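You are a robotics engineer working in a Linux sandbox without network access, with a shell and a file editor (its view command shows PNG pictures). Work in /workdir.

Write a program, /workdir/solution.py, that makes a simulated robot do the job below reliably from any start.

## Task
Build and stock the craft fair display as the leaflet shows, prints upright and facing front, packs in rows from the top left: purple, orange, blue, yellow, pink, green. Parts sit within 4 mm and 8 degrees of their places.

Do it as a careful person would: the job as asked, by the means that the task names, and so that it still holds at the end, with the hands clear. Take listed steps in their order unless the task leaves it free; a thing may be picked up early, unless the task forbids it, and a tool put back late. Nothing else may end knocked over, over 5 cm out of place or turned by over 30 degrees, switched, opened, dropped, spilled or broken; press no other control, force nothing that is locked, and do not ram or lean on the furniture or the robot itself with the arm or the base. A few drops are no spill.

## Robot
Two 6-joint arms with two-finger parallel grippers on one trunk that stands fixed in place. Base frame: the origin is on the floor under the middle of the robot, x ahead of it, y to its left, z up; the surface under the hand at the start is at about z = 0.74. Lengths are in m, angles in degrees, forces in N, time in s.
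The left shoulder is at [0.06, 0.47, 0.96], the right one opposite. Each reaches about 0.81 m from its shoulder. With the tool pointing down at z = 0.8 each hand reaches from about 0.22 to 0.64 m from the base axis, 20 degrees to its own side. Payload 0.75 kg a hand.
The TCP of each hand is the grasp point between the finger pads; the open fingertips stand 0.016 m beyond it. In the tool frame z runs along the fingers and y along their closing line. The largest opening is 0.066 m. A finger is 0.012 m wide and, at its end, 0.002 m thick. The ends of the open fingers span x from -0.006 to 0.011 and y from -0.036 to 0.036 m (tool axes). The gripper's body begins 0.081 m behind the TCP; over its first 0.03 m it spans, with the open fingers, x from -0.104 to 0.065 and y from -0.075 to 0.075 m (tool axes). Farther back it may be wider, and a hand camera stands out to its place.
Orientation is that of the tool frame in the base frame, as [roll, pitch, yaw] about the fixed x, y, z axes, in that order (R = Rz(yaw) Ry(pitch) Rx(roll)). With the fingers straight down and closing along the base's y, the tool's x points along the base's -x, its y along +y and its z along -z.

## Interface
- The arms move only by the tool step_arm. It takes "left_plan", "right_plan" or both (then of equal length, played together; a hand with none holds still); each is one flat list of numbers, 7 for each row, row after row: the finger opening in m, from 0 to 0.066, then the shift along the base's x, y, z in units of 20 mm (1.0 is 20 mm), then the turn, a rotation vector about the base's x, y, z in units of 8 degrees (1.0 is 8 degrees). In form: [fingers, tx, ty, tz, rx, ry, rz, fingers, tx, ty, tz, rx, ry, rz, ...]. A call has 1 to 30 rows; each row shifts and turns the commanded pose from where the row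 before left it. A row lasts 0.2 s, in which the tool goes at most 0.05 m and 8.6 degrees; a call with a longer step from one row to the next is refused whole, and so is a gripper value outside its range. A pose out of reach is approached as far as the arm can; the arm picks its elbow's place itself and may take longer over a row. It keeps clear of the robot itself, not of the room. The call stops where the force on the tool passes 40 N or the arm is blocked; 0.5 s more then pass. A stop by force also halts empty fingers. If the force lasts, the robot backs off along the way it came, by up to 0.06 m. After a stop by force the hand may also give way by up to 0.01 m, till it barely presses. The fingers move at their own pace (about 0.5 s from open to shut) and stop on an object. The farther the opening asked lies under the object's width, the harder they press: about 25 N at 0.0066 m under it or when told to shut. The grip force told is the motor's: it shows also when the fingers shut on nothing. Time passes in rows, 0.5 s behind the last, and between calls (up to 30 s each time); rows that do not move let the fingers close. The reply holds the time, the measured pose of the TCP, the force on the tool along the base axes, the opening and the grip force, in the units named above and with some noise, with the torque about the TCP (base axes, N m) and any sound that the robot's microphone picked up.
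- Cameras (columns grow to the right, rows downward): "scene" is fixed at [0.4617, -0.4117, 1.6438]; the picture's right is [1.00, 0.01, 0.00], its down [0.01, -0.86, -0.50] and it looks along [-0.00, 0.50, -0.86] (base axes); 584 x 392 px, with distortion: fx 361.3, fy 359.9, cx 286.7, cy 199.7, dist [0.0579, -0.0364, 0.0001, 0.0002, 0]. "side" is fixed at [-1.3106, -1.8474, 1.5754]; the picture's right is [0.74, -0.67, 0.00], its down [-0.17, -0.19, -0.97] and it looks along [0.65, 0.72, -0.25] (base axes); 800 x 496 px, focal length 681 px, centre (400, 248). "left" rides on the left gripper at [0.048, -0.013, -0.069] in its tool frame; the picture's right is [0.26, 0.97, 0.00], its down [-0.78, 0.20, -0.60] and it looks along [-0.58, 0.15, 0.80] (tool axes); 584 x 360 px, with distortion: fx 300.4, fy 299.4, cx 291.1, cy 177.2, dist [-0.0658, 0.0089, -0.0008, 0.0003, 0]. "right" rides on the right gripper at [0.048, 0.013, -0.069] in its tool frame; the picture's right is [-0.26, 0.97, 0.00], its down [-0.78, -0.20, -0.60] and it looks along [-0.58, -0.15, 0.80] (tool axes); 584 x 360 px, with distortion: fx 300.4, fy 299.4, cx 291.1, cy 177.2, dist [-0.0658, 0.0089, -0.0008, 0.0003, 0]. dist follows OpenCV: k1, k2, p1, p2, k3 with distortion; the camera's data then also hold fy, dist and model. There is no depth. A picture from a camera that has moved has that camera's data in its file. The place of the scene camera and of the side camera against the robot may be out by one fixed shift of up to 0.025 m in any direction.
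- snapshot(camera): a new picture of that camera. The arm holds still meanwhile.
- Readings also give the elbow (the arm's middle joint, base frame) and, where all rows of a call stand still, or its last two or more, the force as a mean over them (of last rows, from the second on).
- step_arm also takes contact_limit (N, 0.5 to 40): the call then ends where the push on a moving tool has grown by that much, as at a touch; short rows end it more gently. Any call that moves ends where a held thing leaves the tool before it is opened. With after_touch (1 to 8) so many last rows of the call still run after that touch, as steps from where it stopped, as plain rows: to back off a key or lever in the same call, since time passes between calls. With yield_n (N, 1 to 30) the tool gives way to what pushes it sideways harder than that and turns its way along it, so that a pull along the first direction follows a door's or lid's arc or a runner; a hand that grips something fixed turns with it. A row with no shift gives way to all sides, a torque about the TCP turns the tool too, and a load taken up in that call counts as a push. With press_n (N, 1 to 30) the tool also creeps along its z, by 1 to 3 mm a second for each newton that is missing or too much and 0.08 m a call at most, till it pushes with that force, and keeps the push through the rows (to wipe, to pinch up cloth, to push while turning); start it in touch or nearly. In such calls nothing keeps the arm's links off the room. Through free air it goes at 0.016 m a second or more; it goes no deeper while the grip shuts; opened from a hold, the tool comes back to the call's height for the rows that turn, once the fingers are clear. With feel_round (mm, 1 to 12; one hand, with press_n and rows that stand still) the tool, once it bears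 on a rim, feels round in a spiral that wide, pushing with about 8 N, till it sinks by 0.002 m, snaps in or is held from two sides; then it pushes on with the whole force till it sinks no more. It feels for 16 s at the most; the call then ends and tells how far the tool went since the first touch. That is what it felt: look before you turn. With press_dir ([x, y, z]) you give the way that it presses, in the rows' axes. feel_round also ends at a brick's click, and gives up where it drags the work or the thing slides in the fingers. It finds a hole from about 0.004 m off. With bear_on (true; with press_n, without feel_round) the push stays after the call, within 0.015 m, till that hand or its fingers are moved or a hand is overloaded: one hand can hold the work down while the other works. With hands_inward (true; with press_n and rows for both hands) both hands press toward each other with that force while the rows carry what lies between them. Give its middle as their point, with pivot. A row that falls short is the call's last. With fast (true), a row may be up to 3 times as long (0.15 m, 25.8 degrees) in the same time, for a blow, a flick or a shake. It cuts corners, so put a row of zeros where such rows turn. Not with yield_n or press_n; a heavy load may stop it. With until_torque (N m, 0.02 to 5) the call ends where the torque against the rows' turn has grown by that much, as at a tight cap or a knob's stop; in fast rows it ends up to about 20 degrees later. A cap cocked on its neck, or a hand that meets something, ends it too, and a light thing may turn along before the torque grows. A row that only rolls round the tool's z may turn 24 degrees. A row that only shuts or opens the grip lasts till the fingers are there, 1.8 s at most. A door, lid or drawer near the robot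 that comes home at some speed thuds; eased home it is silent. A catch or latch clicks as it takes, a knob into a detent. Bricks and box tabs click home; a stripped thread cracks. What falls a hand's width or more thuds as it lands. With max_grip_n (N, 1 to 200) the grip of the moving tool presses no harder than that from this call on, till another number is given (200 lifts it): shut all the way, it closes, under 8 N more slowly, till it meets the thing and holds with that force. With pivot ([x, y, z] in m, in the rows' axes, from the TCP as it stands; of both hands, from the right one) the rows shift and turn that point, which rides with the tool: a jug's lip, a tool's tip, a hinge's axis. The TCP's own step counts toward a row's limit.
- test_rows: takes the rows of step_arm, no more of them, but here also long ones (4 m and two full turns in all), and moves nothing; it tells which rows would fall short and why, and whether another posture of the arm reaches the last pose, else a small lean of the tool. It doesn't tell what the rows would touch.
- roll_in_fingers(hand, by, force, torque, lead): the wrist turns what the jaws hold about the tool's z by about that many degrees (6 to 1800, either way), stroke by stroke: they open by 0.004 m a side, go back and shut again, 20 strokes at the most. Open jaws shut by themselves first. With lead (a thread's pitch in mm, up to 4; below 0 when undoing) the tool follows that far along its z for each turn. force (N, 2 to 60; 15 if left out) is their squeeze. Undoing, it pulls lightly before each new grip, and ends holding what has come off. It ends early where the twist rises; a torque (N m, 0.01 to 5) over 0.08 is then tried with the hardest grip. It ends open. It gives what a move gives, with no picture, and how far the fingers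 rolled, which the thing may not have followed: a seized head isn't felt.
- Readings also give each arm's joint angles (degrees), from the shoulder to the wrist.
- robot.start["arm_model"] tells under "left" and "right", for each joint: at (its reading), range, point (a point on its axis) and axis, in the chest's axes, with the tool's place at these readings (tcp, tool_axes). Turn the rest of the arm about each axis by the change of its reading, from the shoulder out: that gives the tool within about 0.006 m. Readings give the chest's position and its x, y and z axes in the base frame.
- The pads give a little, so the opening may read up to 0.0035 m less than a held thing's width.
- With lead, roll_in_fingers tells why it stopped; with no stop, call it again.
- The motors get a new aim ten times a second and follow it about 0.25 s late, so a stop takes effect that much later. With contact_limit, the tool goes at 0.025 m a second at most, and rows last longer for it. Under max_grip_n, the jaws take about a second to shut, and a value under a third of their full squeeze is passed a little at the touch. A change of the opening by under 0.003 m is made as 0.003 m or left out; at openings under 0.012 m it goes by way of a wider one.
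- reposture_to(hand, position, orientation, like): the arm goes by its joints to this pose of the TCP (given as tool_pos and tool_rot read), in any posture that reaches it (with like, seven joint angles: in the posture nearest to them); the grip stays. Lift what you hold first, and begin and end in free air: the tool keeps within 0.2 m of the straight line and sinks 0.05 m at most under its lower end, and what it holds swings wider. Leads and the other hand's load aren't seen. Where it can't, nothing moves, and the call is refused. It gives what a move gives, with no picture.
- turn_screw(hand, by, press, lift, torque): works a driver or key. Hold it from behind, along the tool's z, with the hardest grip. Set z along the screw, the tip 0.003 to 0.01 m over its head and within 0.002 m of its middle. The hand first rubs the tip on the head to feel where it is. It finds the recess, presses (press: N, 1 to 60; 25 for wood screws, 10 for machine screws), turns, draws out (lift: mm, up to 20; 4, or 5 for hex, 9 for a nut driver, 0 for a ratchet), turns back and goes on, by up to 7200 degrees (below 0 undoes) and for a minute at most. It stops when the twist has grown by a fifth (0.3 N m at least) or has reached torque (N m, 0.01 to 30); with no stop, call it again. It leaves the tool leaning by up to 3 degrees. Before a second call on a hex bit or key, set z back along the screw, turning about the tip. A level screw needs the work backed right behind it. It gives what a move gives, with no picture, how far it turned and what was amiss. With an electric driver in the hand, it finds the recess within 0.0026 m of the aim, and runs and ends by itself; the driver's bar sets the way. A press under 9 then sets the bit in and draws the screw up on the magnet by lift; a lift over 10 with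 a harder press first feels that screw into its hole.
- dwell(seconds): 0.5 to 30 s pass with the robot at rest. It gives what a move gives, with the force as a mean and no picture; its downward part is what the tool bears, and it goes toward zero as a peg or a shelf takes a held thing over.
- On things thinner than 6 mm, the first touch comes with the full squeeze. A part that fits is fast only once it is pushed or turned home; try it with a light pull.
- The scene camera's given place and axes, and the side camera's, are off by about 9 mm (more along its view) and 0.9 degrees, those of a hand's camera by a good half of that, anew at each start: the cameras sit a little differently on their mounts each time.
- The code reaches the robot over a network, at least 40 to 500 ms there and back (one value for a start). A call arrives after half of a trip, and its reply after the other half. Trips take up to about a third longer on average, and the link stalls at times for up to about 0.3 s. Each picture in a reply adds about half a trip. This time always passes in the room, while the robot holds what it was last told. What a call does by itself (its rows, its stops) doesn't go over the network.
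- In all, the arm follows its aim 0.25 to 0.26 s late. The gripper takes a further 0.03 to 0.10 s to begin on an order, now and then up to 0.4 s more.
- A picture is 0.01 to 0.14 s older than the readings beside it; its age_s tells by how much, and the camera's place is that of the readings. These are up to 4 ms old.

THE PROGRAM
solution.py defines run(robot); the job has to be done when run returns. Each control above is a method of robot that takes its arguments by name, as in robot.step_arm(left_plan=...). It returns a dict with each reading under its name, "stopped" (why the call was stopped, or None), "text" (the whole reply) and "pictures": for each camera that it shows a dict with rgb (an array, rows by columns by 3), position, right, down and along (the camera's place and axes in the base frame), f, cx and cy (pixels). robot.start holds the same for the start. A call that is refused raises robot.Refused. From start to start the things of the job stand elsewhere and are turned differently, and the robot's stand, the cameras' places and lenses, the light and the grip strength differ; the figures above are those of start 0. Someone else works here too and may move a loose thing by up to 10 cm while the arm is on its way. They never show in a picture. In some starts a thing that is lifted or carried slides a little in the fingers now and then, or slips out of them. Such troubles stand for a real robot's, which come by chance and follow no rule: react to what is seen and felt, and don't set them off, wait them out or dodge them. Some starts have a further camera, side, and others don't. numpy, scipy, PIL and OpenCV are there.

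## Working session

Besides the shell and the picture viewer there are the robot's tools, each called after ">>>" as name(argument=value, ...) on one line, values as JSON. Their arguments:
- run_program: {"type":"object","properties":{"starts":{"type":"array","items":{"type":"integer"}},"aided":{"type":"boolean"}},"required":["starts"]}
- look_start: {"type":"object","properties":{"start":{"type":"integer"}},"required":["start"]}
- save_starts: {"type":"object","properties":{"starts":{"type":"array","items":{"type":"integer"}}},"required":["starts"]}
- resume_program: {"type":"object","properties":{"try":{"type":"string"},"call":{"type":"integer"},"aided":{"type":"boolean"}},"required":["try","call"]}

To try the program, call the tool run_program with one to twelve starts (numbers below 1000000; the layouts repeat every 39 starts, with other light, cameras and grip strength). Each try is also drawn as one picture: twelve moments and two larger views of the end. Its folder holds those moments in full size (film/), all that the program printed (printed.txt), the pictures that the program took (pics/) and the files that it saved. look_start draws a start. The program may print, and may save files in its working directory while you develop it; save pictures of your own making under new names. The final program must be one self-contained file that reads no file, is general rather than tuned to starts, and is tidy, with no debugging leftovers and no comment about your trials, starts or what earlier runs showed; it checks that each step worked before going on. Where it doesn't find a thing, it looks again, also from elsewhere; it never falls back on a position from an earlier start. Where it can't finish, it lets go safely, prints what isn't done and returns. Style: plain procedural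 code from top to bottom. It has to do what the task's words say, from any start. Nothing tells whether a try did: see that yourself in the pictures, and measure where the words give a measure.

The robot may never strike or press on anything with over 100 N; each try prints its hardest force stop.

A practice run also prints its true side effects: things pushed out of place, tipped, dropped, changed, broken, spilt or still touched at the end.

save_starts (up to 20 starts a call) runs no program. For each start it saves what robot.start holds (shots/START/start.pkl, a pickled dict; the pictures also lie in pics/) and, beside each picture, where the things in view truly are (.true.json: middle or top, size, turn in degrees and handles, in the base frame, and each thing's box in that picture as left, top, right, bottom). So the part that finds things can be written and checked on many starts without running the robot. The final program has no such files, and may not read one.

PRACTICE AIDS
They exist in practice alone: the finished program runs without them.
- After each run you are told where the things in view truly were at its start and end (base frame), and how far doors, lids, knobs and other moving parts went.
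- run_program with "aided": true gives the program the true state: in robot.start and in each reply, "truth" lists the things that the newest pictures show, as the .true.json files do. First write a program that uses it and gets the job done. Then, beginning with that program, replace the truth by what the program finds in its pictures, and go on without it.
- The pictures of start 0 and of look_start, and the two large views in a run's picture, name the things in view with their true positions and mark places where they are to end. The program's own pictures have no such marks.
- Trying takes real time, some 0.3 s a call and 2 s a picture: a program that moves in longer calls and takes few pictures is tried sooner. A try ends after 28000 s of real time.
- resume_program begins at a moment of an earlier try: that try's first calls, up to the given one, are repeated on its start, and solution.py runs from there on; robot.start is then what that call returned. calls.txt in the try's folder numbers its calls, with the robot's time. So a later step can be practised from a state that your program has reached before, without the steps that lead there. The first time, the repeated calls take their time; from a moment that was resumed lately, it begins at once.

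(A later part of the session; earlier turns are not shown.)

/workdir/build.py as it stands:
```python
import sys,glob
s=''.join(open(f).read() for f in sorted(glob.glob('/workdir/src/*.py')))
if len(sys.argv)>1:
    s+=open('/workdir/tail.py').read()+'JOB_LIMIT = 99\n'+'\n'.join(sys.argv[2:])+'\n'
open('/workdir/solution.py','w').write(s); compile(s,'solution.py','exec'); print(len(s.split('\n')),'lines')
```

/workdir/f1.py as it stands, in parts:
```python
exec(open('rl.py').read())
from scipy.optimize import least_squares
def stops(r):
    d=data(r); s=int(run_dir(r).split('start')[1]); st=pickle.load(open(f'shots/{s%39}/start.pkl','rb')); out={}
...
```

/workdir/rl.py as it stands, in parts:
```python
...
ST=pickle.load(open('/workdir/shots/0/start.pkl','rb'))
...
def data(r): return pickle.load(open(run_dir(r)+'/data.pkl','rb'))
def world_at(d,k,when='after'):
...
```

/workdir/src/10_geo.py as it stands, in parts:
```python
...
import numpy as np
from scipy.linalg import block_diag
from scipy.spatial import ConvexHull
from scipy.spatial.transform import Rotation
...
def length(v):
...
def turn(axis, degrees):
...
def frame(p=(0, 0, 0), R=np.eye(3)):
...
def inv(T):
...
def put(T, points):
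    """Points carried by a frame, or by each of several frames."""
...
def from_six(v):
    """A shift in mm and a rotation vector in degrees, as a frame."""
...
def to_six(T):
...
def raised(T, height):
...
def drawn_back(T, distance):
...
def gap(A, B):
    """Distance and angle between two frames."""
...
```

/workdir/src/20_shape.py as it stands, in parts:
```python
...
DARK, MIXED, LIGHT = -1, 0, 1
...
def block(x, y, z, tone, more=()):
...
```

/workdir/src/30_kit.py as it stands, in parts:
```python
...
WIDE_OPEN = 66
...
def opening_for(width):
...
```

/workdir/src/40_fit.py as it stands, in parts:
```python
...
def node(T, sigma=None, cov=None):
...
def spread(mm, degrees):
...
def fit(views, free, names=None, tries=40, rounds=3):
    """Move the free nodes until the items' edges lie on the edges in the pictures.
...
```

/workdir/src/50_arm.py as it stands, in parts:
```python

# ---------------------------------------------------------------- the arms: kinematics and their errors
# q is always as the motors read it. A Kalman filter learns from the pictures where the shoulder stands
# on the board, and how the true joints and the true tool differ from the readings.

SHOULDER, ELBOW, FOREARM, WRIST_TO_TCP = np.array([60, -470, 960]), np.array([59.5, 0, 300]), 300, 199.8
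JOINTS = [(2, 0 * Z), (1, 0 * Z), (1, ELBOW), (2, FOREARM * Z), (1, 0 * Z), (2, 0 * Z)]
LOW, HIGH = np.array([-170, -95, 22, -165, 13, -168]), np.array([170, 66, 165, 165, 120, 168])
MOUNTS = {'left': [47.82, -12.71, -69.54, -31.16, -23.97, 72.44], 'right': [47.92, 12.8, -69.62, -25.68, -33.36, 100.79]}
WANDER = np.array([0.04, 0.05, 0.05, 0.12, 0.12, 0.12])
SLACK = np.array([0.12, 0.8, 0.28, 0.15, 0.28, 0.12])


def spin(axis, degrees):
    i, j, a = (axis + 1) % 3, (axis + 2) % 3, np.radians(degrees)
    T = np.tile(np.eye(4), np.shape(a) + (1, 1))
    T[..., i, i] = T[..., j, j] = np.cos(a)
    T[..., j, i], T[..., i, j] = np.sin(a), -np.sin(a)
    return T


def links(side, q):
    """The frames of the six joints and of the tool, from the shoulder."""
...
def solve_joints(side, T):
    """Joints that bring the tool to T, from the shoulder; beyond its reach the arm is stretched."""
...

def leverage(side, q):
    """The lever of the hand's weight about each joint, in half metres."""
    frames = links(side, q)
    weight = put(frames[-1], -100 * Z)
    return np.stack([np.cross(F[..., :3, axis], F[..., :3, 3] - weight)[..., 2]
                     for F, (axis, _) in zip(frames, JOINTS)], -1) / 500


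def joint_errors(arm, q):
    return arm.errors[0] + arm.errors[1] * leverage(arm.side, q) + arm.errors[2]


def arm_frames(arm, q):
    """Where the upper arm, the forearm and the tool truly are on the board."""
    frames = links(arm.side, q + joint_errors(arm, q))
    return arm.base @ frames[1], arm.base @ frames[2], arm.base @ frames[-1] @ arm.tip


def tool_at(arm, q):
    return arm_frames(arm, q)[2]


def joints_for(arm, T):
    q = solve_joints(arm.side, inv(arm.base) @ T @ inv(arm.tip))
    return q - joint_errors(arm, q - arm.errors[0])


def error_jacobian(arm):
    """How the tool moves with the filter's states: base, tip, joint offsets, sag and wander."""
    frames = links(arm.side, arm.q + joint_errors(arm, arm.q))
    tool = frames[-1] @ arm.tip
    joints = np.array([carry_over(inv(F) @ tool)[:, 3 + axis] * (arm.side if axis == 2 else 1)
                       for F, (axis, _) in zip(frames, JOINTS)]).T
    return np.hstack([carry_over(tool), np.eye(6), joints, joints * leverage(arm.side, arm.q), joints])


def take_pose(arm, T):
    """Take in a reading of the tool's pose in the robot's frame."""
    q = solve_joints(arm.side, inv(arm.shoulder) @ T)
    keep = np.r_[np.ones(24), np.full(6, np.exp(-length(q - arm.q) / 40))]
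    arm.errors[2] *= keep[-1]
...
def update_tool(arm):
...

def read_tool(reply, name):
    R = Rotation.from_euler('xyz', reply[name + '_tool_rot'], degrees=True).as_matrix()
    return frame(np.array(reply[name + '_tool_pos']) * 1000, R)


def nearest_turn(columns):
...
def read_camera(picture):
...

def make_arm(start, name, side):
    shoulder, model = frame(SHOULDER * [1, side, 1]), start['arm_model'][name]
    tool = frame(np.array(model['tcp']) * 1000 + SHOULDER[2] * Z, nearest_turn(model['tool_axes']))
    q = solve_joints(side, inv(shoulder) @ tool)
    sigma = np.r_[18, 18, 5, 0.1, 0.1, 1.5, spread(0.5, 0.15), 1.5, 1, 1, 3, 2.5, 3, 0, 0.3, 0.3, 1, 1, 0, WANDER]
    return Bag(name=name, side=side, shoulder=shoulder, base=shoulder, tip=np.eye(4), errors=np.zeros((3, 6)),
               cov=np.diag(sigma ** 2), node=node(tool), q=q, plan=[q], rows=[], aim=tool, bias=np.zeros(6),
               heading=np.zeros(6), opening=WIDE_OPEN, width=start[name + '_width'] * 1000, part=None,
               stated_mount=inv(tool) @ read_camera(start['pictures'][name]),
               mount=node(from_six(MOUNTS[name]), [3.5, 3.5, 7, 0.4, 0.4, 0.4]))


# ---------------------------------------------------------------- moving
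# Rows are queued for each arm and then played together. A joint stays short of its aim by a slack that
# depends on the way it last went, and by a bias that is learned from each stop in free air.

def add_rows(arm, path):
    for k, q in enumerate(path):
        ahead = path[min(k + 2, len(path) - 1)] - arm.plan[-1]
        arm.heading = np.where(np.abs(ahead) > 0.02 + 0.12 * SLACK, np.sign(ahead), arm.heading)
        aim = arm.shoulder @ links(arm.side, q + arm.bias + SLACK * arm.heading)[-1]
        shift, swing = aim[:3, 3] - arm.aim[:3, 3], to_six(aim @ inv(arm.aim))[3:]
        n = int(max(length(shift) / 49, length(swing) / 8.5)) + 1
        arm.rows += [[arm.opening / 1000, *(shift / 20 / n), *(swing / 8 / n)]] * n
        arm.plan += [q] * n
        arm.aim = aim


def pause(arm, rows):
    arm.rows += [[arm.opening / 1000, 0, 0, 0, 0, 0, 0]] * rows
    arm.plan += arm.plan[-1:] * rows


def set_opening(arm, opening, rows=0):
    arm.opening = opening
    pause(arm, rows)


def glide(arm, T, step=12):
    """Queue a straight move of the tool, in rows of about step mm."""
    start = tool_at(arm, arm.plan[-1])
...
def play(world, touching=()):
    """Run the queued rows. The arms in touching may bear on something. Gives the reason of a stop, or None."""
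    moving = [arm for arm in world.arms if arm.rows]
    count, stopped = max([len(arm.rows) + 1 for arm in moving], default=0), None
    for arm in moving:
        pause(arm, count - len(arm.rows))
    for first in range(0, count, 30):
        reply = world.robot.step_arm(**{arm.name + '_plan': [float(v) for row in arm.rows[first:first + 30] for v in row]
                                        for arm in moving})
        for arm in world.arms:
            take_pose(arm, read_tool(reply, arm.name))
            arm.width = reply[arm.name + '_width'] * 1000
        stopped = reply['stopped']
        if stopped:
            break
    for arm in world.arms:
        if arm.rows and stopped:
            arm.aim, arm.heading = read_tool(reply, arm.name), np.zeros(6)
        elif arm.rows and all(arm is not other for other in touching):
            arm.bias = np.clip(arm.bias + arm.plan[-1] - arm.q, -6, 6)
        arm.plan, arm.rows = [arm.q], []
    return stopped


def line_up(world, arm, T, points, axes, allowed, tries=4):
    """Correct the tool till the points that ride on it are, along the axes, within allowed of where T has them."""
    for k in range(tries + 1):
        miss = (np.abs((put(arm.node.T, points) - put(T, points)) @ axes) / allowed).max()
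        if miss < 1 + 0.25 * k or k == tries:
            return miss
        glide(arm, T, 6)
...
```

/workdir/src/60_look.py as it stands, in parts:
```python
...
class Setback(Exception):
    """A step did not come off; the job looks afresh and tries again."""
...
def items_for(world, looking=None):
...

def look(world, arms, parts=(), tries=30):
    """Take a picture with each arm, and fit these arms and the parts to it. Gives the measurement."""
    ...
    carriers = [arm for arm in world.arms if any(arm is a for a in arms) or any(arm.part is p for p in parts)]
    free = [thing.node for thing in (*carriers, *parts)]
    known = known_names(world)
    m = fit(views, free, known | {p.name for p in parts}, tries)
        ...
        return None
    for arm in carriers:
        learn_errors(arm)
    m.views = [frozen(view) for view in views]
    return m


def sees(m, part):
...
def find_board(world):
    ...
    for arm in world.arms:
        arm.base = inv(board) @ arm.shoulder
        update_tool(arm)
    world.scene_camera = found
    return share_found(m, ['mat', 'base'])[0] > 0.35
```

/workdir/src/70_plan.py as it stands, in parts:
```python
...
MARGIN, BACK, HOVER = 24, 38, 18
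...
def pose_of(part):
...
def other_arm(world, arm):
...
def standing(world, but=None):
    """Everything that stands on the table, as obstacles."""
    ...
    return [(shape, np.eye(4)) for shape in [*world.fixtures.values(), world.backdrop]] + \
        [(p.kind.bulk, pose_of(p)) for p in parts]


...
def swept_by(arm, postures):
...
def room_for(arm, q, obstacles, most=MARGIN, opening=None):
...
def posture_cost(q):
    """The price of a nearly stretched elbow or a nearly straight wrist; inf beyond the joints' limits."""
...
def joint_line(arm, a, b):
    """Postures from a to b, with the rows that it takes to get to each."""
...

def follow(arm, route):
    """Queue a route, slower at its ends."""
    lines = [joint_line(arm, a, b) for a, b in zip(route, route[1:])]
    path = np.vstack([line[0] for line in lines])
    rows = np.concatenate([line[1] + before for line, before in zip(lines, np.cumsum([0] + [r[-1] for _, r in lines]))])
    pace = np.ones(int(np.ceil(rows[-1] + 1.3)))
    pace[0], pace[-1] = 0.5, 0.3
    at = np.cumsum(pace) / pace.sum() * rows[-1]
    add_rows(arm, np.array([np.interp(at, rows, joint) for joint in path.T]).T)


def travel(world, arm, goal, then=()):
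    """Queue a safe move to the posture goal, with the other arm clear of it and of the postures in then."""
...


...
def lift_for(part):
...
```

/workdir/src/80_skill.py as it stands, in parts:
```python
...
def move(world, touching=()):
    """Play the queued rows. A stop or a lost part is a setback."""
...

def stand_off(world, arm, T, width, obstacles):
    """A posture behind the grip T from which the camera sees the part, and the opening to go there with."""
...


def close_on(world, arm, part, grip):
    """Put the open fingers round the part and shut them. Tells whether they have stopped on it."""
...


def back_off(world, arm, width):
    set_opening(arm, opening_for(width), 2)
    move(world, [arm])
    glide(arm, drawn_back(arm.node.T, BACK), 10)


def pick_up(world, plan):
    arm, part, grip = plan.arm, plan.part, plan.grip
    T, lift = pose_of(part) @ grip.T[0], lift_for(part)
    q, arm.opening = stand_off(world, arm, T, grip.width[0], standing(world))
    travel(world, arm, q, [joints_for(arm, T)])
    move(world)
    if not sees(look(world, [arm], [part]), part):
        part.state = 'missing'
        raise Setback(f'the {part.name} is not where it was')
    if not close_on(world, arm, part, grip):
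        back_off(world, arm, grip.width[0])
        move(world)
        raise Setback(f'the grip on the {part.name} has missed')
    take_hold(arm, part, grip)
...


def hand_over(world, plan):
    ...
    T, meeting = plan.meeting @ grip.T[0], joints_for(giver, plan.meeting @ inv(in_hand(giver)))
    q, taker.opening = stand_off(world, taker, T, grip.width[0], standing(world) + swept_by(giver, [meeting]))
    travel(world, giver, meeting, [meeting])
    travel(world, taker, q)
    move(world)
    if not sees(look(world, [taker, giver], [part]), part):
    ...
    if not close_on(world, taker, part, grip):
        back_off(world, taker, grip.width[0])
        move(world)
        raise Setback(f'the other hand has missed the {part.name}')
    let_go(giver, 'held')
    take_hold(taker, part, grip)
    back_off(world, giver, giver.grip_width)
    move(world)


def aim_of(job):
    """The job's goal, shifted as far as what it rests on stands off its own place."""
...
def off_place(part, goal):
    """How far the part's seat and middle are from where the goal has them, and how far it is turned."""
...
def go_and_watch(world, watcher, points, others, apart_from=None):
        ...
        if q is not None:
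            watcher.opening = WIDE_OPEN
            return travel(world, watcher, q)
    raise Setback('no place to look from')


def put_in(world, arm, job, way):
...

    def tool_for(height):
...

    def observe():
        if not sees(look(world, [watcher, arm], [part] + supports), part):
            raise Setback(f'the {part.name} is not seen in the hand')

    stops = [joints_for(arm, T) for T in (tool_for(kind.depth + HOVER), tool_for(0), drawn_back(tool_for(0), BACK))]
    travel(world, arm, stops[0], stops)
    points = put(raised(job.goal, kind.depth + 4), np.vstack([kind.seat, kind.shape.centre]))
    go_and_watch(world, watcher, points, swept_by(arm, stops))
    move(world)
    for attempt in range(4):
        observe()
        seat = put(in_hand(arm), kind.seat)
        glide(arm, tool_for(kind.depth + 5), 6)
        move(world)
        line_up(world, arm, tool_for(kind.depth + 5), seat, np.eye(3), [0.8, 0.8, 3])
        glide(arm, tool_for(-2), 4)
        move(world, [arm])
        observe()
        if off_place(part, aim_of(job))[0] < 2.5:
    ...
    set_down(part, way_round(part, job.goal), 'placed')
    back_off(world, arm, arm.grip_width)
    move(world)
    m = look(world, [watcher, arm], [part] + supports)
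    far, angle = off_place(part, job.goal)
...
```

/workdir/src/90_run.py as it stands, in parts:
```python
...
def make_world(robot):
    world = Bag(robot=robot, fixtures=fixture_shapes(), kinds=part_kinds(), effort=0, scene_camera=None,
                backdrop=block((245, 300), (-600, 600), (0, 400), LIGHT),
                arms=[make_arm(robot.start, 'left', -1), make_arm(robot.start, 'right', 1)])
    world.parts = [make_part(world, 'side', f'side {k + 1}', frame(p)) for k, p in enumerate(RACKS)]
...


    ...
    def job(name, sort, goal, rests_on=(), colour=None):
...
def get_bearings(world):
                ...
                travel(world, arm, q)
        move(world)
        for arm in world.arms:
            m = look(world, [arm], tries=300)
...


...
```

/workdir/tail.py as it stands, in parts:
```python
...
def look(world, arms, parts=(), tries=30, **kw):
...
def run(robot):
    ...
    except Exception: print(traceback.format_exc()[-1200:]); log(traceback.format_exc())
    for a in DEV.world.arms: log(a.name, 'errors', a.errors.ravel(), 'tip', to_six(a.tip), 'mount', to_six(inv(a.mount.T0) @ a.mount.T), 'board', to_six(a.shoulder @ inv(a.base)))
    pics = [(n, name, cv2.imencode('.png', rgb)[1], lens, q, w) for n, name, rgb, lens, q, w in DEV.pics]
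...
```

```bash
cd /workdir
python - <<'EOF'
import re
s=open('src/50_arm.py').read()
a=s.index("# ---------------------------------------------------------------- the arms"); b=s.index("def spin")
s=s[:a]+'''# ---------------------------------------------------------------- the arms: kinematics and their errors
# q is always as the motors read it. The pictures tell where the shoulder stands on the board,
# and how the true joints and the true tool differ from the readings.

SHOULDER, ELBOW, FOREARM, WRIST_TO_TCP = np.array([60, -470, 960]), np.array([59.5, 0, 300]), 300, 199.8
JOINTS = [(2, 0 * Z), (1, 0 * Z), (1, ELBOW), (2, FOREARM * Z), (1, 0 * Z), (2, 0 * Z)]
LOW, HIGH = np.array([-170, -95, 22, -165, 13, -168]), np.array([170, 66, 165, 165, 120, 168])
MOUNTS = {'left': [47.82, -12.71, -69.54, -31.16, -23.97, 72.44], 'right': [47.92, 12.8, -69.62, -25.68, -33.36, 100.79]}
ERROR_SIZES = np.r_[18, 18, 5, 0.15, 0.15, 1.5, spread(1.2, 0.25), 1.5, 1, 1, 3, 2.5, 3, 0.01, 0.3, 0.3, 1, 1, 0.01]
UNMODELLED = np.diag(np.square(spread(0.35, 0.08)))


'''+s[b:]
a=s.index("def leverage"); b=s.index("def read_tool")
s=s[:a]+'''def leverage(side, q):
    """The lever of the hand's weight about each joint, in half metres."""
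    frames = links(side, q)
    weight = put(frames[-1], -100 * Z)
    return np.stack([np.cross(F[..., :3, axis], F[..., :3, 3] - weight)[..., 2] * (side if axis == 2 else 1)
                     for F, (axis, _) in zip(frames, JOINTS)], -1) / 500


def error_model(arm, errors):
    """The errors are those of the shoulder's place, of the tool, of the joints' zeros, and the joints' sag."""
    return dict(side=arm.side, errors=errors, base=arm.first_base @ from_six(errors[:6]), tip=from_six(errors[6:12]),
                rest=np.zeros(6))


def joint_errors(arm, q):
    return arm.errors[12:18] + arm.errors[18:] * leverage(arm.side, q) + arm.rest


def arm_frames(arm, q):
    """Where the upper arm, the forearm and the tool truly are on the board."""
    frames = links(arm.side, q + joint_errors(arm, q))
    return arm.base @ frames[1], arm.base @ frames[2], arm.base @ frames[-1] @ arm.tip


def tool_at(arm, q):
    return arm_frames(arm, q)[2]


def joints_for(arm, T):
    q = solve_joints(arm.side, inv(arm.base) @ T @ inv(arm.tip))
    return q - joint_errors(arm, q - arm.errors[12:18])


def take_pose(arm, T):
    """Take in a reading of the tool's pose in the robot's frame."""
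    q = solve_joints(arm.side, inv(arm.shoulder) @ T)
    arm.q, arm.rest = q, arm.rest * np.exp(-length(q - arm.q) / 40)
    arm.node.T = tool_at(arm, q)


def place_arm(arm, base):
    """Begin to learn the arm's errors afresh, from a rough place of its shoulder."""
    arm.first_base, arm.fixes, arm.cov = base, [], np.diag(ERROR_SIZES ** 2)
    vars(arm).update(error_model(arm, np.zeros(24)))
    arm.node.T = tool_at(arm, arm.q)


def doubt_tool(arm):
    tools = np.array([tool_at(Bag(**error_model(arm, arm.errors + step)), arm.q) for step in 0.01 * np.eye(25, 24)])
    J = to_six(inv(tools[24]) @ tools[:24]).T * 100
    arm.node.T0, arm.node.cov = arm.node.T, J @ arm.cov @ J.T + UNMODELLED


def learn_errors(arm):
    """Keep what a fit has found out about the tool's pose, and fit the arm's errors to all such findings."""
    n, prior = arm.node, np.linalg.inv(arm.node.cov)
    found = np.linalg.inv(np.linalg.inv(n.post) - 0.999 * prior)
    arm.fixes.append((arm.q, inv(n.T), found @ prior @ to_six(inv(n.T) @ n.T0),
                      np.linalg.inv(np.linalg.cholesky(found + UNMODELLED))))
    q, back, shift, weight = map(np.array, zip(*(arm.fixes[:8] + arm.fixes[8:][-60:])))

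    def misfit(errors):
        miss = np.einsum('kij,kj->ki', weight, to_six(back @ tool_at(Bag(**error_model(arm, errors)), q)) + shift)
        return np.r_[(miss / (1 + length(miss)[:, None] ** 2 / 25) ** 0.25).ravel(), errors / ERROR_SIZES]

    result = least_squares(misfit, arm.errors, x_scale=ERROR_SIZES, ftol=1e-2, max_nfev=20)
    vars(arm).update(error_model(arm, result.x), cov=np.linalg.inv(result.jac.T @ result.jac))
    arm.rest = joints_for(arm, n.T) - arm.q


'''+s[b:]
a=s.index("def make_arm"); b=s.index("def pause")
s=s[:a]+'''def make_arm(start, name, side):
    shoulder, model = frame(SHOULDER * [1, side, 1]), start['arm_model'][name]
    tool = frame(np.array(model['tcp']) * 1000 + SHOULDER[2] * Z, nearest_turn(model['tool_axes']))
    q = solve_joints(side, inv(shoulder) @ tool)
    arm = Bag(name=name, side=side, shoulder=shoulder, node=node(tool), q=q, plan=[q], rows=[], part=None,
              aim=tool, aim_known=False, bias=np.zeros(6), heading=np.zeros(6), opening=WIDE_OPEN,
              width=start[name + '_width'] * 1000, stated_mount=inv(tool) @ read_camera(start['pictures'][name]),
              mount=node(from_six(MOUNTS[name]), [3.5, 3.5, 7, 0.4, 0.4, 0.4]))
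    place_arm(arm, shoulder)
    return arm


# ---------------------------------------------------------------- moving
# Rows are queued for each arm and then played together. A joint stays short of its aim by a slack that
# depends on the way it last went, by a droop under the hand's weight, and by a bias that is learned
# from each stop in free air.

SLACK, LOADED_SLACK = np.array([0.13, 0.2, 0.35, 0.12, 0.22, 0.15]), np.array([0, 0.65, 0, 0, 0, 0])
DROOP = np.array([0, -1.25, -0.55, -0.5, -0.6, 0])


def aim_for(arm, q):
    lever = leverage(arm.side, q)
    lead = arm.bias + DROOP * lever + (SLACK + LOADED_SLACK * np.abs(lever)) * arm.heading
    return arm.shoulder @ links(arm.side, q + lead)[-1]


def add_rows(arm, path):
    for k, q in enumerate(path):
        ahead = path[min(k + 1, len(path) - 1)] - arm.plan[-1]
        arm.heading = np.where(np.abs(ahead) > 0.2 * SLACK + 0.1 * LOADED_SLACK, np.sign(ahead), arm.heading)
        aim = aim_for(arm, q)
        shift, swing = aim[:3, 3] - arm.aim[:3, 3], to_six(aim @ inv(arm.aim))[3:]
        n = int(max(length(shift) / 49, length(swing) / 8.5)) + 1
        arm.rows += [[arm.opening / 1000, *(shift / 20 / n), *(swing / 8 / n)]] * n
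        arm.plan += [q] * n
        arm.aim = aim


'''+s[b:]
a=s.index("        stopped = reply['stopped']"); b=s.index("def line_up")
s=s[:a]+'''        stopped = reply['stopped'] or ('out of reach' if 'out of reach' in reply['text'] else None)
        if stopped:
            break
    for arm in world.arms:
        free = arm.rows and all(arm is not other for other in touching)
        if (arm.rows and stopped) or (free and not arm.aim_known):
            arm.heading = arm.heading * (not stopped)
            arm.aim, arm.aim_known = aim_for(arm, arm.q), not stopped
        elif free:
            arm.bias = np.clip(arm.bias + 0.7 * (arm.plan[-1] - arm.q), -6, 6)
        arm.plan, arm.rows = [arm.q], []
    return stopped


'''+s[b:]
open('src/50_arm.py','w').write(s)

s=open('src/10_geo.py').read()
s=s.replace("from scipy.linalg import block_diag\n","from scipy.optimize import least_squares\n")
open('src/10_geo.py','w').write(s)

s=open('src/60_look.py').read()
s=s.replace("def look(world, arms, parts=(), tries=30):","def look(world, arms, parts=(), tries=30, touching=()):")
s=s.replace("""    free = [thing.node for thing in (*carriers, *parts)]
""","""    for arm in carriers:
        doubt_tool(arm)
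        if any(arm is a for a in touching):
            arm.node.cov = arm.node.cov + np.diag(np.square(spread(1.5, 0.3)))
    free = [thing.node for thing in (*carriers, *parts)]
""")
s=s.replace("""    for arm in carriers:
        learn_errors(arm)
""","""    for arm in carriers:
        if all(arm is not a for a in touching):
            learn_errors(arm)
""")
s=s.replace("""        arm.base = inv(board) @ arm.shoulder
        update_tool(arm)
""","""        place_arm(arm, inv(board) @ arm.shoulder)
""")
open('src/60_look.py','w').write(s)

s=open('src/70_plan.py').read()
s=s.replace("""        [(p.kind.bulk, pose_of(p)) for p in parts]
""","""        [(p.kind.bulk, pose_of(p)) for p in parts] + [(world.stand, world.arms[0].first_base @ inv(world.arms[0].shoulder))]
""")
a=s.index("def follow"); b=s.index("def travel")
s=s[:a]+'''def follow(arm, route):
    """Queue a route, slower at its ends and bends."""
    for a, b in zip(route, route[1:]):
        path, rows = joint_line(arm, a, b)
        if rows[-1] > 0.01:
            pace = np.ones(int(np.ceil(rows[-1] + 1.2)))
            pace[0], pace[-1] = 0.5, 0.3
            at = np.cumsum(pace) / pace.sum() * rows[-1]
            add_rows(arm, np.array([np.interp(at, rows, joint) for joint in path.T]).T)


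'''+s[b:]
open('src/70_plan.py','w').write(s)

s=open('src/90_run.py').read()
s=s.replace("""                backdrop=block((245, 300), (-600, 600), (0, 400), LIGHT),
""","""                backdrop=block((245, 300), (-600, 600), (0, 400), LIGHT), stand=block((-300, 190), (-600, 600), (600, 838), DARK),
""")
open('src/90_run.py','w').write(s)

s=open('src/80_skill.py').read()
a=s.index("def stand_off"); b=s.index("def close_on")
s=s[:a]+'''def stand_off(arm, T, width, obstacles, least=BACK):
    """How far behind the grip T the hand is clear, and whether its fingers can open wide there."""
    backs = np.arange(BACK, 115, 12.0)
    q = joints_for(arm, np.array([drawn_back(T, back) for back in backs]))
    narrow, wide = (room_for(arm, q, obstacles, 18, opening) for opening in (opening_for(width), WIDE_OPEN))
    usable = np.cumprod(np.r_[True, (np.isfinite(posture_cost(q)) & (narrow > 2.5))[1:]])
    k = np.argmax(usable * (100 + narrow + 4 * (wide > 14) - 0.06 * np.abs(backs - least)))
    return backs[k], WIDE_OPEN if wide[k] > 14 else opening_for(width)


'''+s[b:]
a=s.index("def back_off"); b=s.index("    if not sees(look(world, [arm], [part]), part):")
s=s[:a]+'''def back_off(world, arm, width):
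    """Open the fingers and draw them straight back till they are clear."""
    set_opening(arm, opening_for(width), 2)
    move(world, [arm])
    other = other_arm(world, arm)
    back = stand_off(arm, arm.node.T, width, standing(world) + swept_by(other, [other.q]))[0]
    glide(arm, drawn_back(arm.node.T, back), 12)
    move(world)


def pick_up(world, plan):
    arm, part, grip = plan.arm, plan.part, plan.grip
    T, lift = pose_of(part) @ grip.T[0], lift_for(part)
    back, opening = stand_off(arm, T, grip.width[0], standing(world), BACK + 12)
    go_empty(world, arm, joints_for(arm, drawn_back(T, back)), opening, [joints_for(arm, T)])
    move(world)
'''+s[b:]
s=s.replace("""        back_off(world, arm, grip.width[0])
        move(world)
""","""        back_off(world, arm, grip.width[0])
""").replace("""        back_off(world, taker, grip.width[0])
        move(world)
""","""        back_off(world, taker, grip.width[0])
""").replace("""    back_off(world, giver, giver.grip_width)
    move(world)
""","""    back_off(world, giver, giver.grip_width)
""").replace("""    back_off(world, arm, arm.grip_width)
    move(world)
""","""    back_off(world, arm, arm.grip_width)
""")
s=s.replace("""    q, taker.opening = stand_off(world, taker, T, grip.width[0], standing(world) + swept_by(giver, [meeting]))
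    travel(world, giver, meeting, [meeting])
    travel(world, taker, q)
""","""    back, opening = stand_off(taker, T, grip.width[0], standing(world) + swept_by(giver, [meeting]), BACK + 24)
    travel(world, giver, meeting, [meeting])
    go_empty(world, taker, joints_for(taker, drawn_back(T, back)), opening)
""")
s=s.replace("""            watcher.opening = WIDE_OPEN
            return travel(world, watcher, q)
""","""            return go_empty(world, watcher, q, WIDE_OPEN)
""")
s=s.replace('''def close_on(''','''def go_empty(world, arm, goal, opening, then=()):
    """Queue a move of an empty hand; its fingers open further only at the end."""
    arm.opening = min(arm.opening, opening)
    travel(world, arm, goal, then)
    arm.opening = opening
    for row in arm.rows[-2:]:
        row[0] = opening / 1000
    pause(arm, 1)


def close_on(''')
a=s.index("    def observe():"); b=s.index("    stops = [")
s=s[:a]+'''    def observe(touching=()):
        if not sees(look(world, [watcher, arm], [part] + supports, touching=touching), part):
            raise Setback(f'the {part.name} is not seen in the hand')

    def height():
        return (pose_of(part) - job.goal)[2, 3]

    def lower(to, touching=()):
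        glide(arm, tool_for(to), 4)
        move(world, touching)
        return np.abs(put(pose_of(part) @ spin(2, -way), kind.seat) - put(aim_of(job), kind.seat))[:, :2].max()

'''+s[b:]
a=s.index("        observe()\n        seat"); b=s.index("        move(world)\n    else:")
s=s[:a]+'''        observe()
        lower(kind.depth + 11)
        for _ in range(3):
            if lower(kind.depth + 4) < 2:
                break
        lower(kind.depth - 5, [arm])
        for radius in (1.5, 2.5):
            if height() > kind.depth - 2.5:
                circle = radius * turn(Z, np.arange(1, 9) * 60.0) @ X
                add_rows(arm, joints_for(arm, frame(circle) @ tool_for(kind.depth - 5)))
                lower(kind.depth - 6, [arm])
        if height() < kind.depth - 2.5:
            lower(-2, [arm])
        observe([arm])
        if off_place(part, aim_of(job))[0] < 2.5:
            break
        glide(arm, raised(arm.node.T, kind.depth + HOVER - height()), 8)
'''+s[b:]
open('src/80_skill.py','w').write(s)
s=open('tail.py').read()
s=s.replace("a.errors.ravel(), 'tip', to_six(a.tip),","a.errors[6:],")
open('tail.py','w').write(s)
EOF
python build.py dev; OMP_NUM_THREADS=1 timeout 300 python - <<'EOF'
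exec(open('rl.py').read())
d=data('010_start0'); w0=world_at(d,0,'before'); w=make_world(Bag(start=ST))
for a,b in zip(w.arms,w0.arms): a.mount=b.mount; a.q=b.q; place_arm(a,b.base)
for k,L in enumerate(d['looks']):
    wk=world_at(d,k)
    for i in L['pics']:
        n,name,png,lens,q,width=d['pics'][i]; a=w.arms[name=='right']; take_pose(a,a.shoulder@links(a.side,q)[-1]); a.width=width
        v=Bag(rgb=cv2.imdecode(png,1).astype(np.float32),lens=lens,chain=[a.node,a.mount]); v.items=items_for(wk,wk.arms[name=='right'])
        t=time.time(); doubt_tool(a); m=fit([v],[a.node],set(w.fixtures),200); t1=time.time(); T=a.node.T; learn_errors(a)
        if k<14: print(k,name[0],to_six(inv(a.node.T0)@T),np.sqrt(np.diag(a.node.cov))[:3],a.rest,gap(T,tool_at(a,a.q))[0].round(3),round(time.time()-t1,2))
EOF
```

```text
1769 linesTraceback (most recent call last):
  File "<stdin>", line 9, in <module>
  File "<string>", line 635, in fit
  File "<string>", line 590, in measure
  File "<string>", line 521, in edge_samples
  File "<string>", line 492, in cast
  File "<string>", line 159, in ray_hits
ValueError: operands could not be broadcast together with shapes (3,) (0,4) 
```

```bash
cd /workdir && OMP_NUM_THREADS=1 timeout 300 python - <<'EOF'
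exec(open('rl.py').read())
d=data('010_start0'); w0=world_at(d,0,'before'); w=make_world(Bag(start=ST))
for a,b in zip(w.arms,w0.arms): a.mount=b.mount; a.q=b.q; place_arm(a,b.base)
for k,L in enumerate(d['looks']):
    for i in L['pics']:
        n,name,png,lens,q,width=d['pics'][i]; a=w.arms[name=='right']; take_pose(a,a.shoulder@links(a.side,q)[-1]); a.width=width
        v=Bag(rgb=cv2.imdecode(png,1).astype(np.float32),lens=lens,chain=[a.node,a.mount]); v.items=items_for(w,a)
        t=time.time(); doubt_tool(a); m=fit([v],[a.node],set(w.fixtures),200); t1=time.time(); T=a.node.T; learn_errors(a)
        if k<17: print(k,name[0],to_six(inv(a.node.T0)@T),np.sqrt(np.diag(a.node.cov))[:3],a.rest,gap(T,tool_at(a,a.q))[0].round(3),round(time.time()-t1,2))
EOF
```

```text
0 l [ 1.22 15.99  4.67  1.49 -0.86  2.11] [23.86 21.54 11.29] [-0.    0.   -0.    0.    0.   -0.01] 0.0 0.09
1 r [-15.85  18.77  -5.56  -2.58   0.77   2.3 ] [26.39 20.35 16.96] [-0.   -0.    0.01  0.02 -0.   -0.03] 0.0 0.08
2 l [ 0.44  0.77  0.79 -0.09  0.07 -0.29] [1.38 2.92 1.76] [-0.01  0.01 -0.01  0.    0.    0.  ] 0.0 0.05
3 r [ 1.36 -3.17  0.54  0.6   1.   -0.39] [2.72 2.92 1.28] [-0.01  0.    0.02  0.03 -0.02 -0.03] 0.0 0.1
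4 l [-0.32  0.33 -0.06 -0.05 -0.04 -0.01] [0.69 0.65 1.01] [-0.01  0.01 -0.02 -0.   -0.03  0.01] 0.0 0.04
5 r [-0.02  0.03 -0.12 -0.01 -0.03 -0.01] [0.65 0.74 0.64] [-0.01 -0.01  0.01 -0.   -0.   -0.  ] 0.0 0.04
6 r [ 0.58 -0.46 -0.03  0.05  0.1   0.01] [2.09 2.08 1.59] [ 0. -0.  0. -0.  0.  0.] 0.0 0.04
7 l [-0.64  0.03 -0.34 -0.02 -0.1   0.03] [2.14 1.85 1.16] [ 0.   -0.   -0.   -0.01  0.01  0.01] 0.0 0.04
7 r [ 0.47  0.28  0.24 -0.04  0.02 -0.02] [0.91 0.72 0.73] [-0.   -0.   -0.   -0.    0.01 -0.01] 0.0 0.05
8 r [ 0.15 -0.35  0.31 -0.01 -0.07 -0.08] [0.76 0.9  0.65] [-0.01 -0.01 -0.01  0.02 -0.04 -0.08] 0.0 0.04
8 l [ 0.22 -0.26  0.37 -0.05  0.11  0.03] [0.74 0.86 0.87] [ 0.01  0.02 -0.02  0.01  0.03 -0.01] 0.0 0.04
9 r [ 0.17 -0.33 -0.27 -0.04 -0.04 -0.01] [0.49 0.52 0.47] [ 0.01 -0.04 -0.    0.08 -0.03 -0.13] 0.0 0.05
9 l [-1.24  0.84 -1.5   0.12 -0.21  0.02] [0.52 0.51 0.53] [-0.07 -0.06 -0.05 -0.04  0.   -0.07] 0.0 0.06
10 r [-0.03  0.24  0.46 -0.07 -0.01 -0.01] [0.44 0.46 0.43] [-0.02  0.02 -0.08  0.14 -0.03 -0.18] 0.0 0.04
10 l [ 1.12 -0.66  1.65 -0.04  0.26  0.01] [0.49 0.46 0.47] [ 0.01  0.03  0.04  0.06 -0.01 -0.03] 0.0 0.04
11 r [ 0.11 -0.13  0.05 -0.03 -0.03  0.01] [0.42 0.43 0.41] [-0.01  0.01 -0.1   0.17 -0.04 -0.21] 0.0 0.04
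11 l [-0.77  1.35  1.08  0.08 -0.11  0.04] [0.45 0.43 0.45] [-0.13  0.01  0.21  0.05 -0.28 -0.19] 0.0 0.05
12 r [-0.02  0.02  0.01 -0.02 -0.03 -0.  ] [0.41 0.42 0.4 ] [-0.01 -0.   -0.08  0.17 -0.05 -0.2 ] 0.0 0.04
12 l [-0.32  0.6   0.56  0.02 -0.06 -0.  ] [0.45 0.42 0.43] [-0.14 -0.01  0.26  0.02 -0.34 -0.18] 0.0 0.04
13 r [-0.18 -0.3   0.07  0.11  0.06  0.11] [0.52 0.49 0.48] [ 0.01  0.02  0.02 -0.11 -0.06  0.19] 0.001 0.05
14 l [-0.21 -0.56 -0.3   0.11 -0.03  0.05] [0.65 0.57 0.5 ] [-0.   -0.03  0.03  0.06 -0.02 -0.07] 0.0 0.04
14 r [-0.16  0.39  0.13 -0.02 -0.05  0.1 ] [0.55 0.6  0.45] [-0.01 -0.01  0.03  0.02 -0.01  0.09] 0.0 0.04
15 l [-1.69 -0.45  0.47 -0.02  0.01  0.03] [0.49 0.46 0.44] [ 0.1   0.11 -0.19 -0.04  0.06  0.1 ] 0.0 0.04
15 r [ 0.21  0.25  0.08  0.05 -0.03  0.03] [0.45 0.46 0.41] [-0.04 -0.06  0.09  0.06 -0.07  0.04] 0.0 0.04
16 l [-0.13  0.1   0.08 -0.01  0.06 -0.02] [0.46 0.43 0.42] [ 0.07  0.1  -0.18 -0.08  0.1   0.12] 0.0 0.05
16 r [-0.07  0.   -0.03  0.03 -0.03  0.04] [0.42 0.43 0.4 ] [-0.04 -0.06  0.09  0.08 -0.08  0.05] 0.0 0.04
```

>>> run_program(starts=[0,1,2,3,5,8], aided=true)

```text
start 0: the program ran to its end; ended at 497 s after 346 calls; force stops 0; side effects: stand orange is still touched; picture: runs/013_start0/film.png
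truly, at the start (base frame, m): stepped side middle [0.511, -0.099, 0.831], turned -90.0 degrees; stepped side middle [0.511, -0.147, 0.831], turned -90.0 degrees; slotted shelf middle [0.332, 0.396, 0.759], turned -97.0 degrees; slotted shelf middle [0.435, 0.418, 0.759], turned -90.0 degrees; slotted shelf middle [0.607, 0.356, 0.759], turned 90.0 degrees; navy sign middle [0.58, 0.416, 0.782], turned -90.0 degrees; pink sticker pack middle [0.57, -0.209, 0.781], turned -90.0 degrees; green sticker pack middle [0.38, -0.287, 0.781], turned -90.0 degrees; blue sticker pack middle [0.57, -0.287, 0.781], turned -90.0 degrees; yellow sticker pack middle [0.475, -0.209, 0.781], turned -90.0 degrees; purple sticker pack middle [0.38, -0.209, 0.781], turned -90.0 degrees; orange sticker pack middle [0.475, -0.287, 0.781], turned -90.0 degrees; price tag middle [0.365, 0.236, 0.78], turned -90.0 degrees; purple tester spray middle [0.307, 0.189, 0.799], turned -157.0 degrees; display base middle [0.495, 0.106, 0.755], turned -90.0 degrees; display board middle [0.465, 0.106, 0.752], turned -90.0 degrees
truly, at the end (base frame, m): stepped side middle [0.459, 0.174, 0.839], turned -82.0 degrees; stepped side middle [0.49, 0.007, 0.832], turned -82.0 degrees; slotted shelf middle [0.463, 0.09, 0.809], turned -79.0 degrees; slotted shelf middle [0.424, 0.086, 0.787], turned -78.0 degrees; slotted shelf middle [0.366, 0.064, 0.763], turned -90.0 degrees; navy sign middle [0.537, 0.096, 0.909], turned -81.0 degrees; pink sticker pack middle [0.57, -0.209, 0.781], turned -90.0 degrees; green sticker pack middle [0.38, -0.287, 0.781], turned -90.0 degrees; blue sticker pack middle [0.57, -0.287, 0.781], turned -90.0 degrees; yellow sticker pack middle [0.475, -0.209, 0.781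], turned -90.0 degrees; purple sticker pack middle [0.359, 0.089, 0.75], turned -65.0 degrees; orange sticker pack middle [0.376, 0.404, 1.084], turned 75.0 degrees; price tag middle [0.365, 0.236, 0.78], turned -90.0 degrees; purple tester spray middle [0.307, 0.189, 0.799], turned -157.0 degrees
right side: the side 2 does not go in
sign: the sign does not sit right
orange pack: the pack 4 is not seen in the hand
orange pack: the pack 4 is not seen in the hand
orange pack: the pack 4 is not seen in the hand
sim 497 s, real 825 s, cpu 28 s, from 23:01:02, calls 346, done 7

start 1: the program ran to its end; ended at 288 s after 174 calls; force stops 0; side effects: stand sign is still touched; picture: runs/013_start1/film.png
truly, at the start (base frame, m): stepped side middle [0.511, -0.149, 0.831], turned -90.0 degrees; stepped side middle [0.511, -0.197, 0.831], turned -90.0 degrees; slotted shelf middle [0.38, 0.37, 0.759], turned -88.0 degrees; slotted shelf middle [0.435, 0.368, 0.759], turned -90.0 degrees; slotted shelf middle [0.49, 0.366, 0.759], turned -92.0 degrees; navy sign middle [0.58, 0.366, 0.782], turned -90.0 degrees; pink sticker pack middle [0.57, -0.259, 0.781], turned -90.0 degrees; green sticker pack middle [0.38, -0.337, 0.781], turned -90.0 degrees; blue sticker pack middle [0.57, -0.337, 0.781], turned -90.0 degrees; yellow sticker pack middle [0.475, -0.259, 0.781], turned -90.0 degrees; purple sticker pack middle [0.38, -0.259, 0.781], turned -90.0 degrees; orange sticker pack middle [0.475, -0.337, 0.781], turned -90.0 degrees; price tag middle [0.365, 0.186, 0.78], turned -90.0 degrees; purple tester spray middle [0.344, -0.214, 0.799], turned 93.0 degrees; display base middle [0.495, 0.056, 0.755], turned -90.0 degrees; display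 board middle [0.465, 0.056, 0.752], turned -90.0 degrees
truly, at the end (base frame, m): stepped side middle [0.496, 0.141, 0.831], turned -90.0 degrees; stepped side middle [0.496, -0.029, 0.831], turned -90.0 degrees; slotted shelf middle [0.524, 0.055, 0.828], turned -90.0 degrees; slotted shelf middle [0.486, 0.056, 0.804], turned -90.0 degrees; slotted shelf middle [0.448, 0.056, 0.78], turned -90.0 degrees; navy sign middle [0.379, 0.404, 1.073], turned 170.0 degrees; pink sticker pack middle [0.57, -0.259, 0.781], turned -90.0 degrees; green sticker pack middle [0.38, -0.337, 0.781], turned -90.0 degrees; blue sticker pack middle [0.57, -0.337, 0.781], turned -90.0 degrees; yellow sticker pack middle [0.475, -0.259, 0.781], turned -90.0 degrees; purple sticker pack middle [0.38, -0.259, 0.781], turned -90.0 degrees; orange sticker pack middle [0.475, -0.337, 0.781], turned -90.0 degrees; price tag middle [0.365, 0.186, 0.78], turned -90.0 degrees; purple tester spray middle [0.344, -0.214, 0.799], turned 93.0 degrees
sign: the sign does not sit right
sign: the sign does not sit right
sign: the sign is not seen in the hand
sim 288 s, real 433 s, cpu 18 s, from 23:01:01, calls 174, done 5

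start 2: the program ran to its end; ended at 222 s after 120 calls; force stops 0; side effects: none; picture: runs/013_start2/film.png
truly, at the start (base frame, m): stepped side middle [0.511, -0.149, 0.831], turned -90.0 degrees; stepped side middle [0.511, -0.197, 0.831], turned -90.0 degrees; slotted shelf middle [0.38, 0.37, 0.759], turned -88.0 degrees; slotted shelf middle [0.325, 0.27, 0.759], turned -95.0 degrees; slotted shelf middle [0.469, 0.467, 0.759], turned -103.0 degrees; navy sign middle [0.58, 0.366, 0.782], turned -90.0 degrees; pink sticker pack middle [0.57, -0.259, 0.781], turned -90.0 degrees; green sticker pack middle [0.38, -0.337, 0.781], turned -90.0 degrees; blue sticker pack middle [0.57, -0.337, 0.781], turned -90.0 degrees; yellow sticker pack middle [0.475, -0.259, 0.781], turned -90.0 degrees; purple sticker pack middle [0.38, -0.259, 0.781], turned -90.0 degrees; orange sticker pack middle [0.475, -0.337, 0.781], turned -90.0 degrees; price tag middle [0.365, 0.186, 0.78], turned -90.0 degrees; purple tester spray middle [0.354, 0.05, 0.799], turned -18.0 degrees; display board middle [0.465, 0.056, 0.752], turned -90.0 degrees; display base middle [0.495, 0.056, 0.755], turned -90.0 degrees
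truly, at the end (base frame, m): stepped side middle [0.496, 0.141, 0.831], turned -90.0 degrees; stepped side middle [0.496, -0.029, 0.831], turned -90.0 degrees; slotted shelf middle [0.485, 0.055, 0.804], turned -90.0 degrees; slotted shelf middle [0.448, 0.055, 0.78], turned -90.0 degrees; slotted shelf middle [0.44, 0.381, 0.759], turned -103.0 degrees; navy sign middle [0.58, 0.366, 0.782], turned -90.0 degrees; pink sticker pack middle [0.57, -0.259, 0.781], turned -90.0 degrees; green sticker pack middle [0.38, -0.337, 0.781], turned -90.0 degrees; blue sticker pack middle [0.57, -0.337, 0.781], turned -90.0 degrees; yellow sticker pack middle [0.475, -0.259, 0.781], turned -90.0 degrees; purple sticker pack middle [0.38, -0.259, 0.781], turned -90.0 degrees; orange sticker pack middle [0.475, -0.337, 0.781], turned -90.0 degrees; price tag middle [0.365, 0.186, 0.78], turned -90.0 degrees; purple tester spray middle [0.354, 0.05, 0.799], turned -18.0 degrees
bottom shelf: the shelf 1 is not where it was
top shelf: the top shelf is not found
top shelf: the top shelf is not found
top shelf: the top shelf is not found
sim 222 s, real 337 s, cpu 10 s, from 23:00:37, calls 120, done 4

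start 3: the program ran to its end; ended at 319 s after 213 calls; force stops 0; side effects: none; picture: runs/013_start3/film.png
truly, at the start (base frame, m): stepped side middle [0.511, -0.149, 0.831], turned -90.0 degrees; stepped side middle [0.511, -0.197, 0.831], turned -90.0 degrees; slotted shelf middle [0.341, 0.382, 0.759], turned 113.0 degrees; slotted shelf middle [0.435, 0.368, 0.759], turned -90.0 degrees; slotted shelf middle [0.49, 0.366, 0.759], turned -92.0 degrees; navy sign middle [0.58, 0.366, 0.782], turned -90.0 degrees; pink sticker pack middle [0.57, -0.259, 0.781], turned -90.0 degrees; green sticker pack middle [0.38, -0.337, 0.781], turned -90.0 degrees; blue sticker pack middle [0.57, -0.337, 0.781], turned -90.0 degrees; yellow sticker pack middle [0.475, -0.259, 0.781], turned -90.0 degrees; purple sticker pack middle [0.38, -0.259, 0.781], turned -90.0 degrees; orange sticker pack middle [0.475, -0.337, 0.781], turned -90.0 degrees; price tag middle [0.365, 0.186, 0.78], turned -90.0 degrees; purple tester spray middle [0.317, -0.085, 0.799], turned -83.0 degrees; display board middle [0.465, 0.056, 0.752], turned -90.0 degrees; display base middle [0.495, 0.056, 0.755], turned -90.0 degrees
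truly, at the end (base frame, m): stepped side middle [0.496, 0.141, 0.831], turned -90.0 degrees; stepped side middle [0.496, -0.029, 0.831], turned -90.0 degrees; slotted shelf middle [0.524, 0.056, 0.828], turned -90.0 degrees; slotted shelf middle [0.486, 0.056, 0.804], turned -90.0 degrees; slotted shelf middle [0.448, 0.057, 0.78], turned -90.0 degrees; navy sign middle [0.556, 0.056, 0.908], turned -90.0 degrees; pink sticker pack middle [0.57, -0.259, 0.781], turned -90.0 degrees; green sticker pack middle [0.38, -0.337, 0.781], turned -90.0 degrees; blue sticker pack middle [0.57, -0.337, 0.781], turned -90.0 degrees; yellow sticker pack middle [0.475, -0.259, 0.781], turned -90.0 degrees; purple sticker pack middle [0.38, -0.259, 0.781], turned -90.0 degrees; orange sticker pack middle [0.475, -0.337, 0.781], turned -90.0 degrees; price tag middle [0.365, 0.186, 0.78], turned -90.0 degrees; purple tester spray middle [0.317, -0.085, 0.799], turned -83.0 degrees
sign: the sign does not sit right
sign: the sign does not sit right
sign: the sign does not sit right
sim 319 s, real 510 s, cpu 21 s, from 23:00:38, calls 213, done 5

start 5: the program ran to its end; ended at 42 s after 21 calls; force stops 0; side effects: none; picture: runs/013_start5/film.png
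truly, at the start (base frame, m): stepped side middle [0.511, -0.149, 0.831], turned -90.0 degrees; stepped side middle [0.511, -0.197, 0.831], turned -90.0 degrees; slotted shelf middle [0.331, 0.425, 0.759], turned 103.0 degrees; slotted shelf middle [0.435, 0.368, 0.759], turned -90.0 degrees; slotted shelf middle [0.531, 0.39, 0.759], turned -88.0 degrees; navy sign middle [0.58, 0.366, 0.782], turned -90.0 degrees; pink sticker pack middle [0.57, -0.259, 0.781], turned -90.0 degrees; green sticker pack middle [0.38, -0.337, 0.781], turned -90.0 degrees; blue sticker pack middle [0.57, -0.337, 0.781], turned -90.0 degrees; yellow sticker pack middle [0.475, -0.259, 0.781], turned -90.0 degrees; purple sticker pack middle [0.38, -0.259, 0.781], turned -90.0 degrees; orange sticker pack middle [0.475, -0.337, 0.781], turned -90.0 degrees; price tag middle [0.365, 0.186, 0.78], turned -90.0 degrees; purple tester spray middle [0.309, -0.34, 0.799], turned 142.0 degrees; display base middle [0.495, 0.056, 0.755], turned -90.0 degrees; display board middle [0.465, 0.056, 0.752], turned -90.0 degrees
truly, at the end (base frame, m): stepped side middle [0.511, -0.149, 0.831], turned -90.0 degrees; stepped side middle [0.511, -0.197, 0.831], turned -90.0 degrees; slotted shelf middle [0.331, 0.425, 0.759], turned 103.0 degrees; slotted shelf middle [0.435, 0.368, 0.759], turned -90.0 degrees; slotted shelf middle [0.531, 0.39, 0.759], turned -88.0 degrees; navy sign middle [0.58, 0.366, 0.782], turned -90.0 degrees; pink sticker pack middle [0.57, -0.259, 0.781], turned -90.0 degrees; green sticker pack middle [0.38, -0.337, 0.781], turned -90.0 degrees; blue sticker pack middle [0.57, -0.337, 0.781], turned -90.0 degrees; yellow sticker pack middle [0.475, -0.259, 0.781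], turned -90.0 degrees; purple sticker pack middle [0.38, -0.259, 0.781], turned -90.0 degrees; orange sticker pack middle [0.475, -0.337, 0.781], turned -90.0 degrees; price tag middle [0.365, 0.186, 0.78], turned -90.0 degrees; purple tester spray middle [0.309, -0.34, 0.799], turned 142.0 degrees
left side: the side 1 is not where it was
left side: the side 2 is not where it was
left side: the left side is not found
sim 42 s, real 56 s, cpu 4 s, from 23:00:36, calls 21, done 0

start 8: the program ran to its end; ended at 502 s after 325 calls; force stops 0; side effects: stand orange is still touched; picture: runs/013_start8/film.png
truly, at the start (base frame, m): stepped side middle [0.511, -0.149, 0.831], turned -90.0 degrees; stepped side middle [0.511, -0.197, 0.831], turned -90.0 degrees; slotted shelf middle [0.38, 0.37, 0.759], turned -88.0 degrees; slotted shelf middle [0.321, 0.362, 0.759], turned -91.0 degrees; slotted shelf middle [0.498, 0.353, 0.759], turned -57.0 degrees; navy sign middle [0.58, 0.366, 0.782], turned -90.0 degrees; pink sticker pack middle [0.57, -0.259, 0.781], turned -90.0 degrees; green sticker pack middle [0.38, -0.337, 0.781], turned -90.0 degrees; blue sticker pack middle [0.57, -0.337, 0.781], turned -90.0 degrees; yellow sticker pack middle [0.475, -0.259, 0.781], turned -90.0 degrees; purple sticker pack middle [0.38, -0.259, 0.781], turned -90.0 degrees; orange sticker pack middle [0.475, -0.337, 0.781], turned -90.0 degrees; price tag middle [0.365, 0.186, 0.78], turned -90.0 degrees; purple tester spray middle [0.325, -0.35, 0.799], turned 17.0 degrees; display board middle [0.465, 0.056, 0.752], turned -90.0 degrees; display base middle [0.495, 0.056, 0.755], turned -90.0 degrees
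truly, at the end (base frame, m): stepped side middle [0.496, 0.141, 0.832], turned -90.0 degrees; stepped side middle [0.495, -0.029, 0.831], turned -90.0 degrees; slotted shelf middle [0.485, 0.056, 0.804], turned -90.0 degrees; slotted shelf middle [0.522, 0.057, 0.828], turned 90.0 degrees; slotted shelf middle [0.447, 0.056, 0.78], turned -90.0 degrees; navy sign middle [0.555, 0.057, 0.908], turned -90.0 degrees; pink sticker pack middle [0.57, -0.259, 0.781], turned -90.0 degrees; green sticker pack middle [0.38, -0.337, 0.781], turned -90.0 degrees; blue sticker pack middle [0.57, -0.337, 0.781], turned -90.0 degrees; yellow sticker pack middle [0.475, -0.259, 0.781], turned -90.0 degrees; purple sticker pack middle [0.523, 0.097, 0.856], turned -90.0 degrees; orange sticker pack middle [0.386, 0.401, 1.085], turned 78.0 degrees; price tag middle [0.365, 0.186, 0.78], turned -90.0 degrees; purple tester spray middle [0.325, -0.35, 0.799], turned 17.0 degrees
purple pack: the pack 1 does not sit right
orange pack: the pack 4 does not go in
orange pack: the pack 4 does not go in
orange pack: the pack 4 does not go in
sim 502 s, real 813 s, cpu 30 s, from 23:00:37, calls 325, done 7
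```

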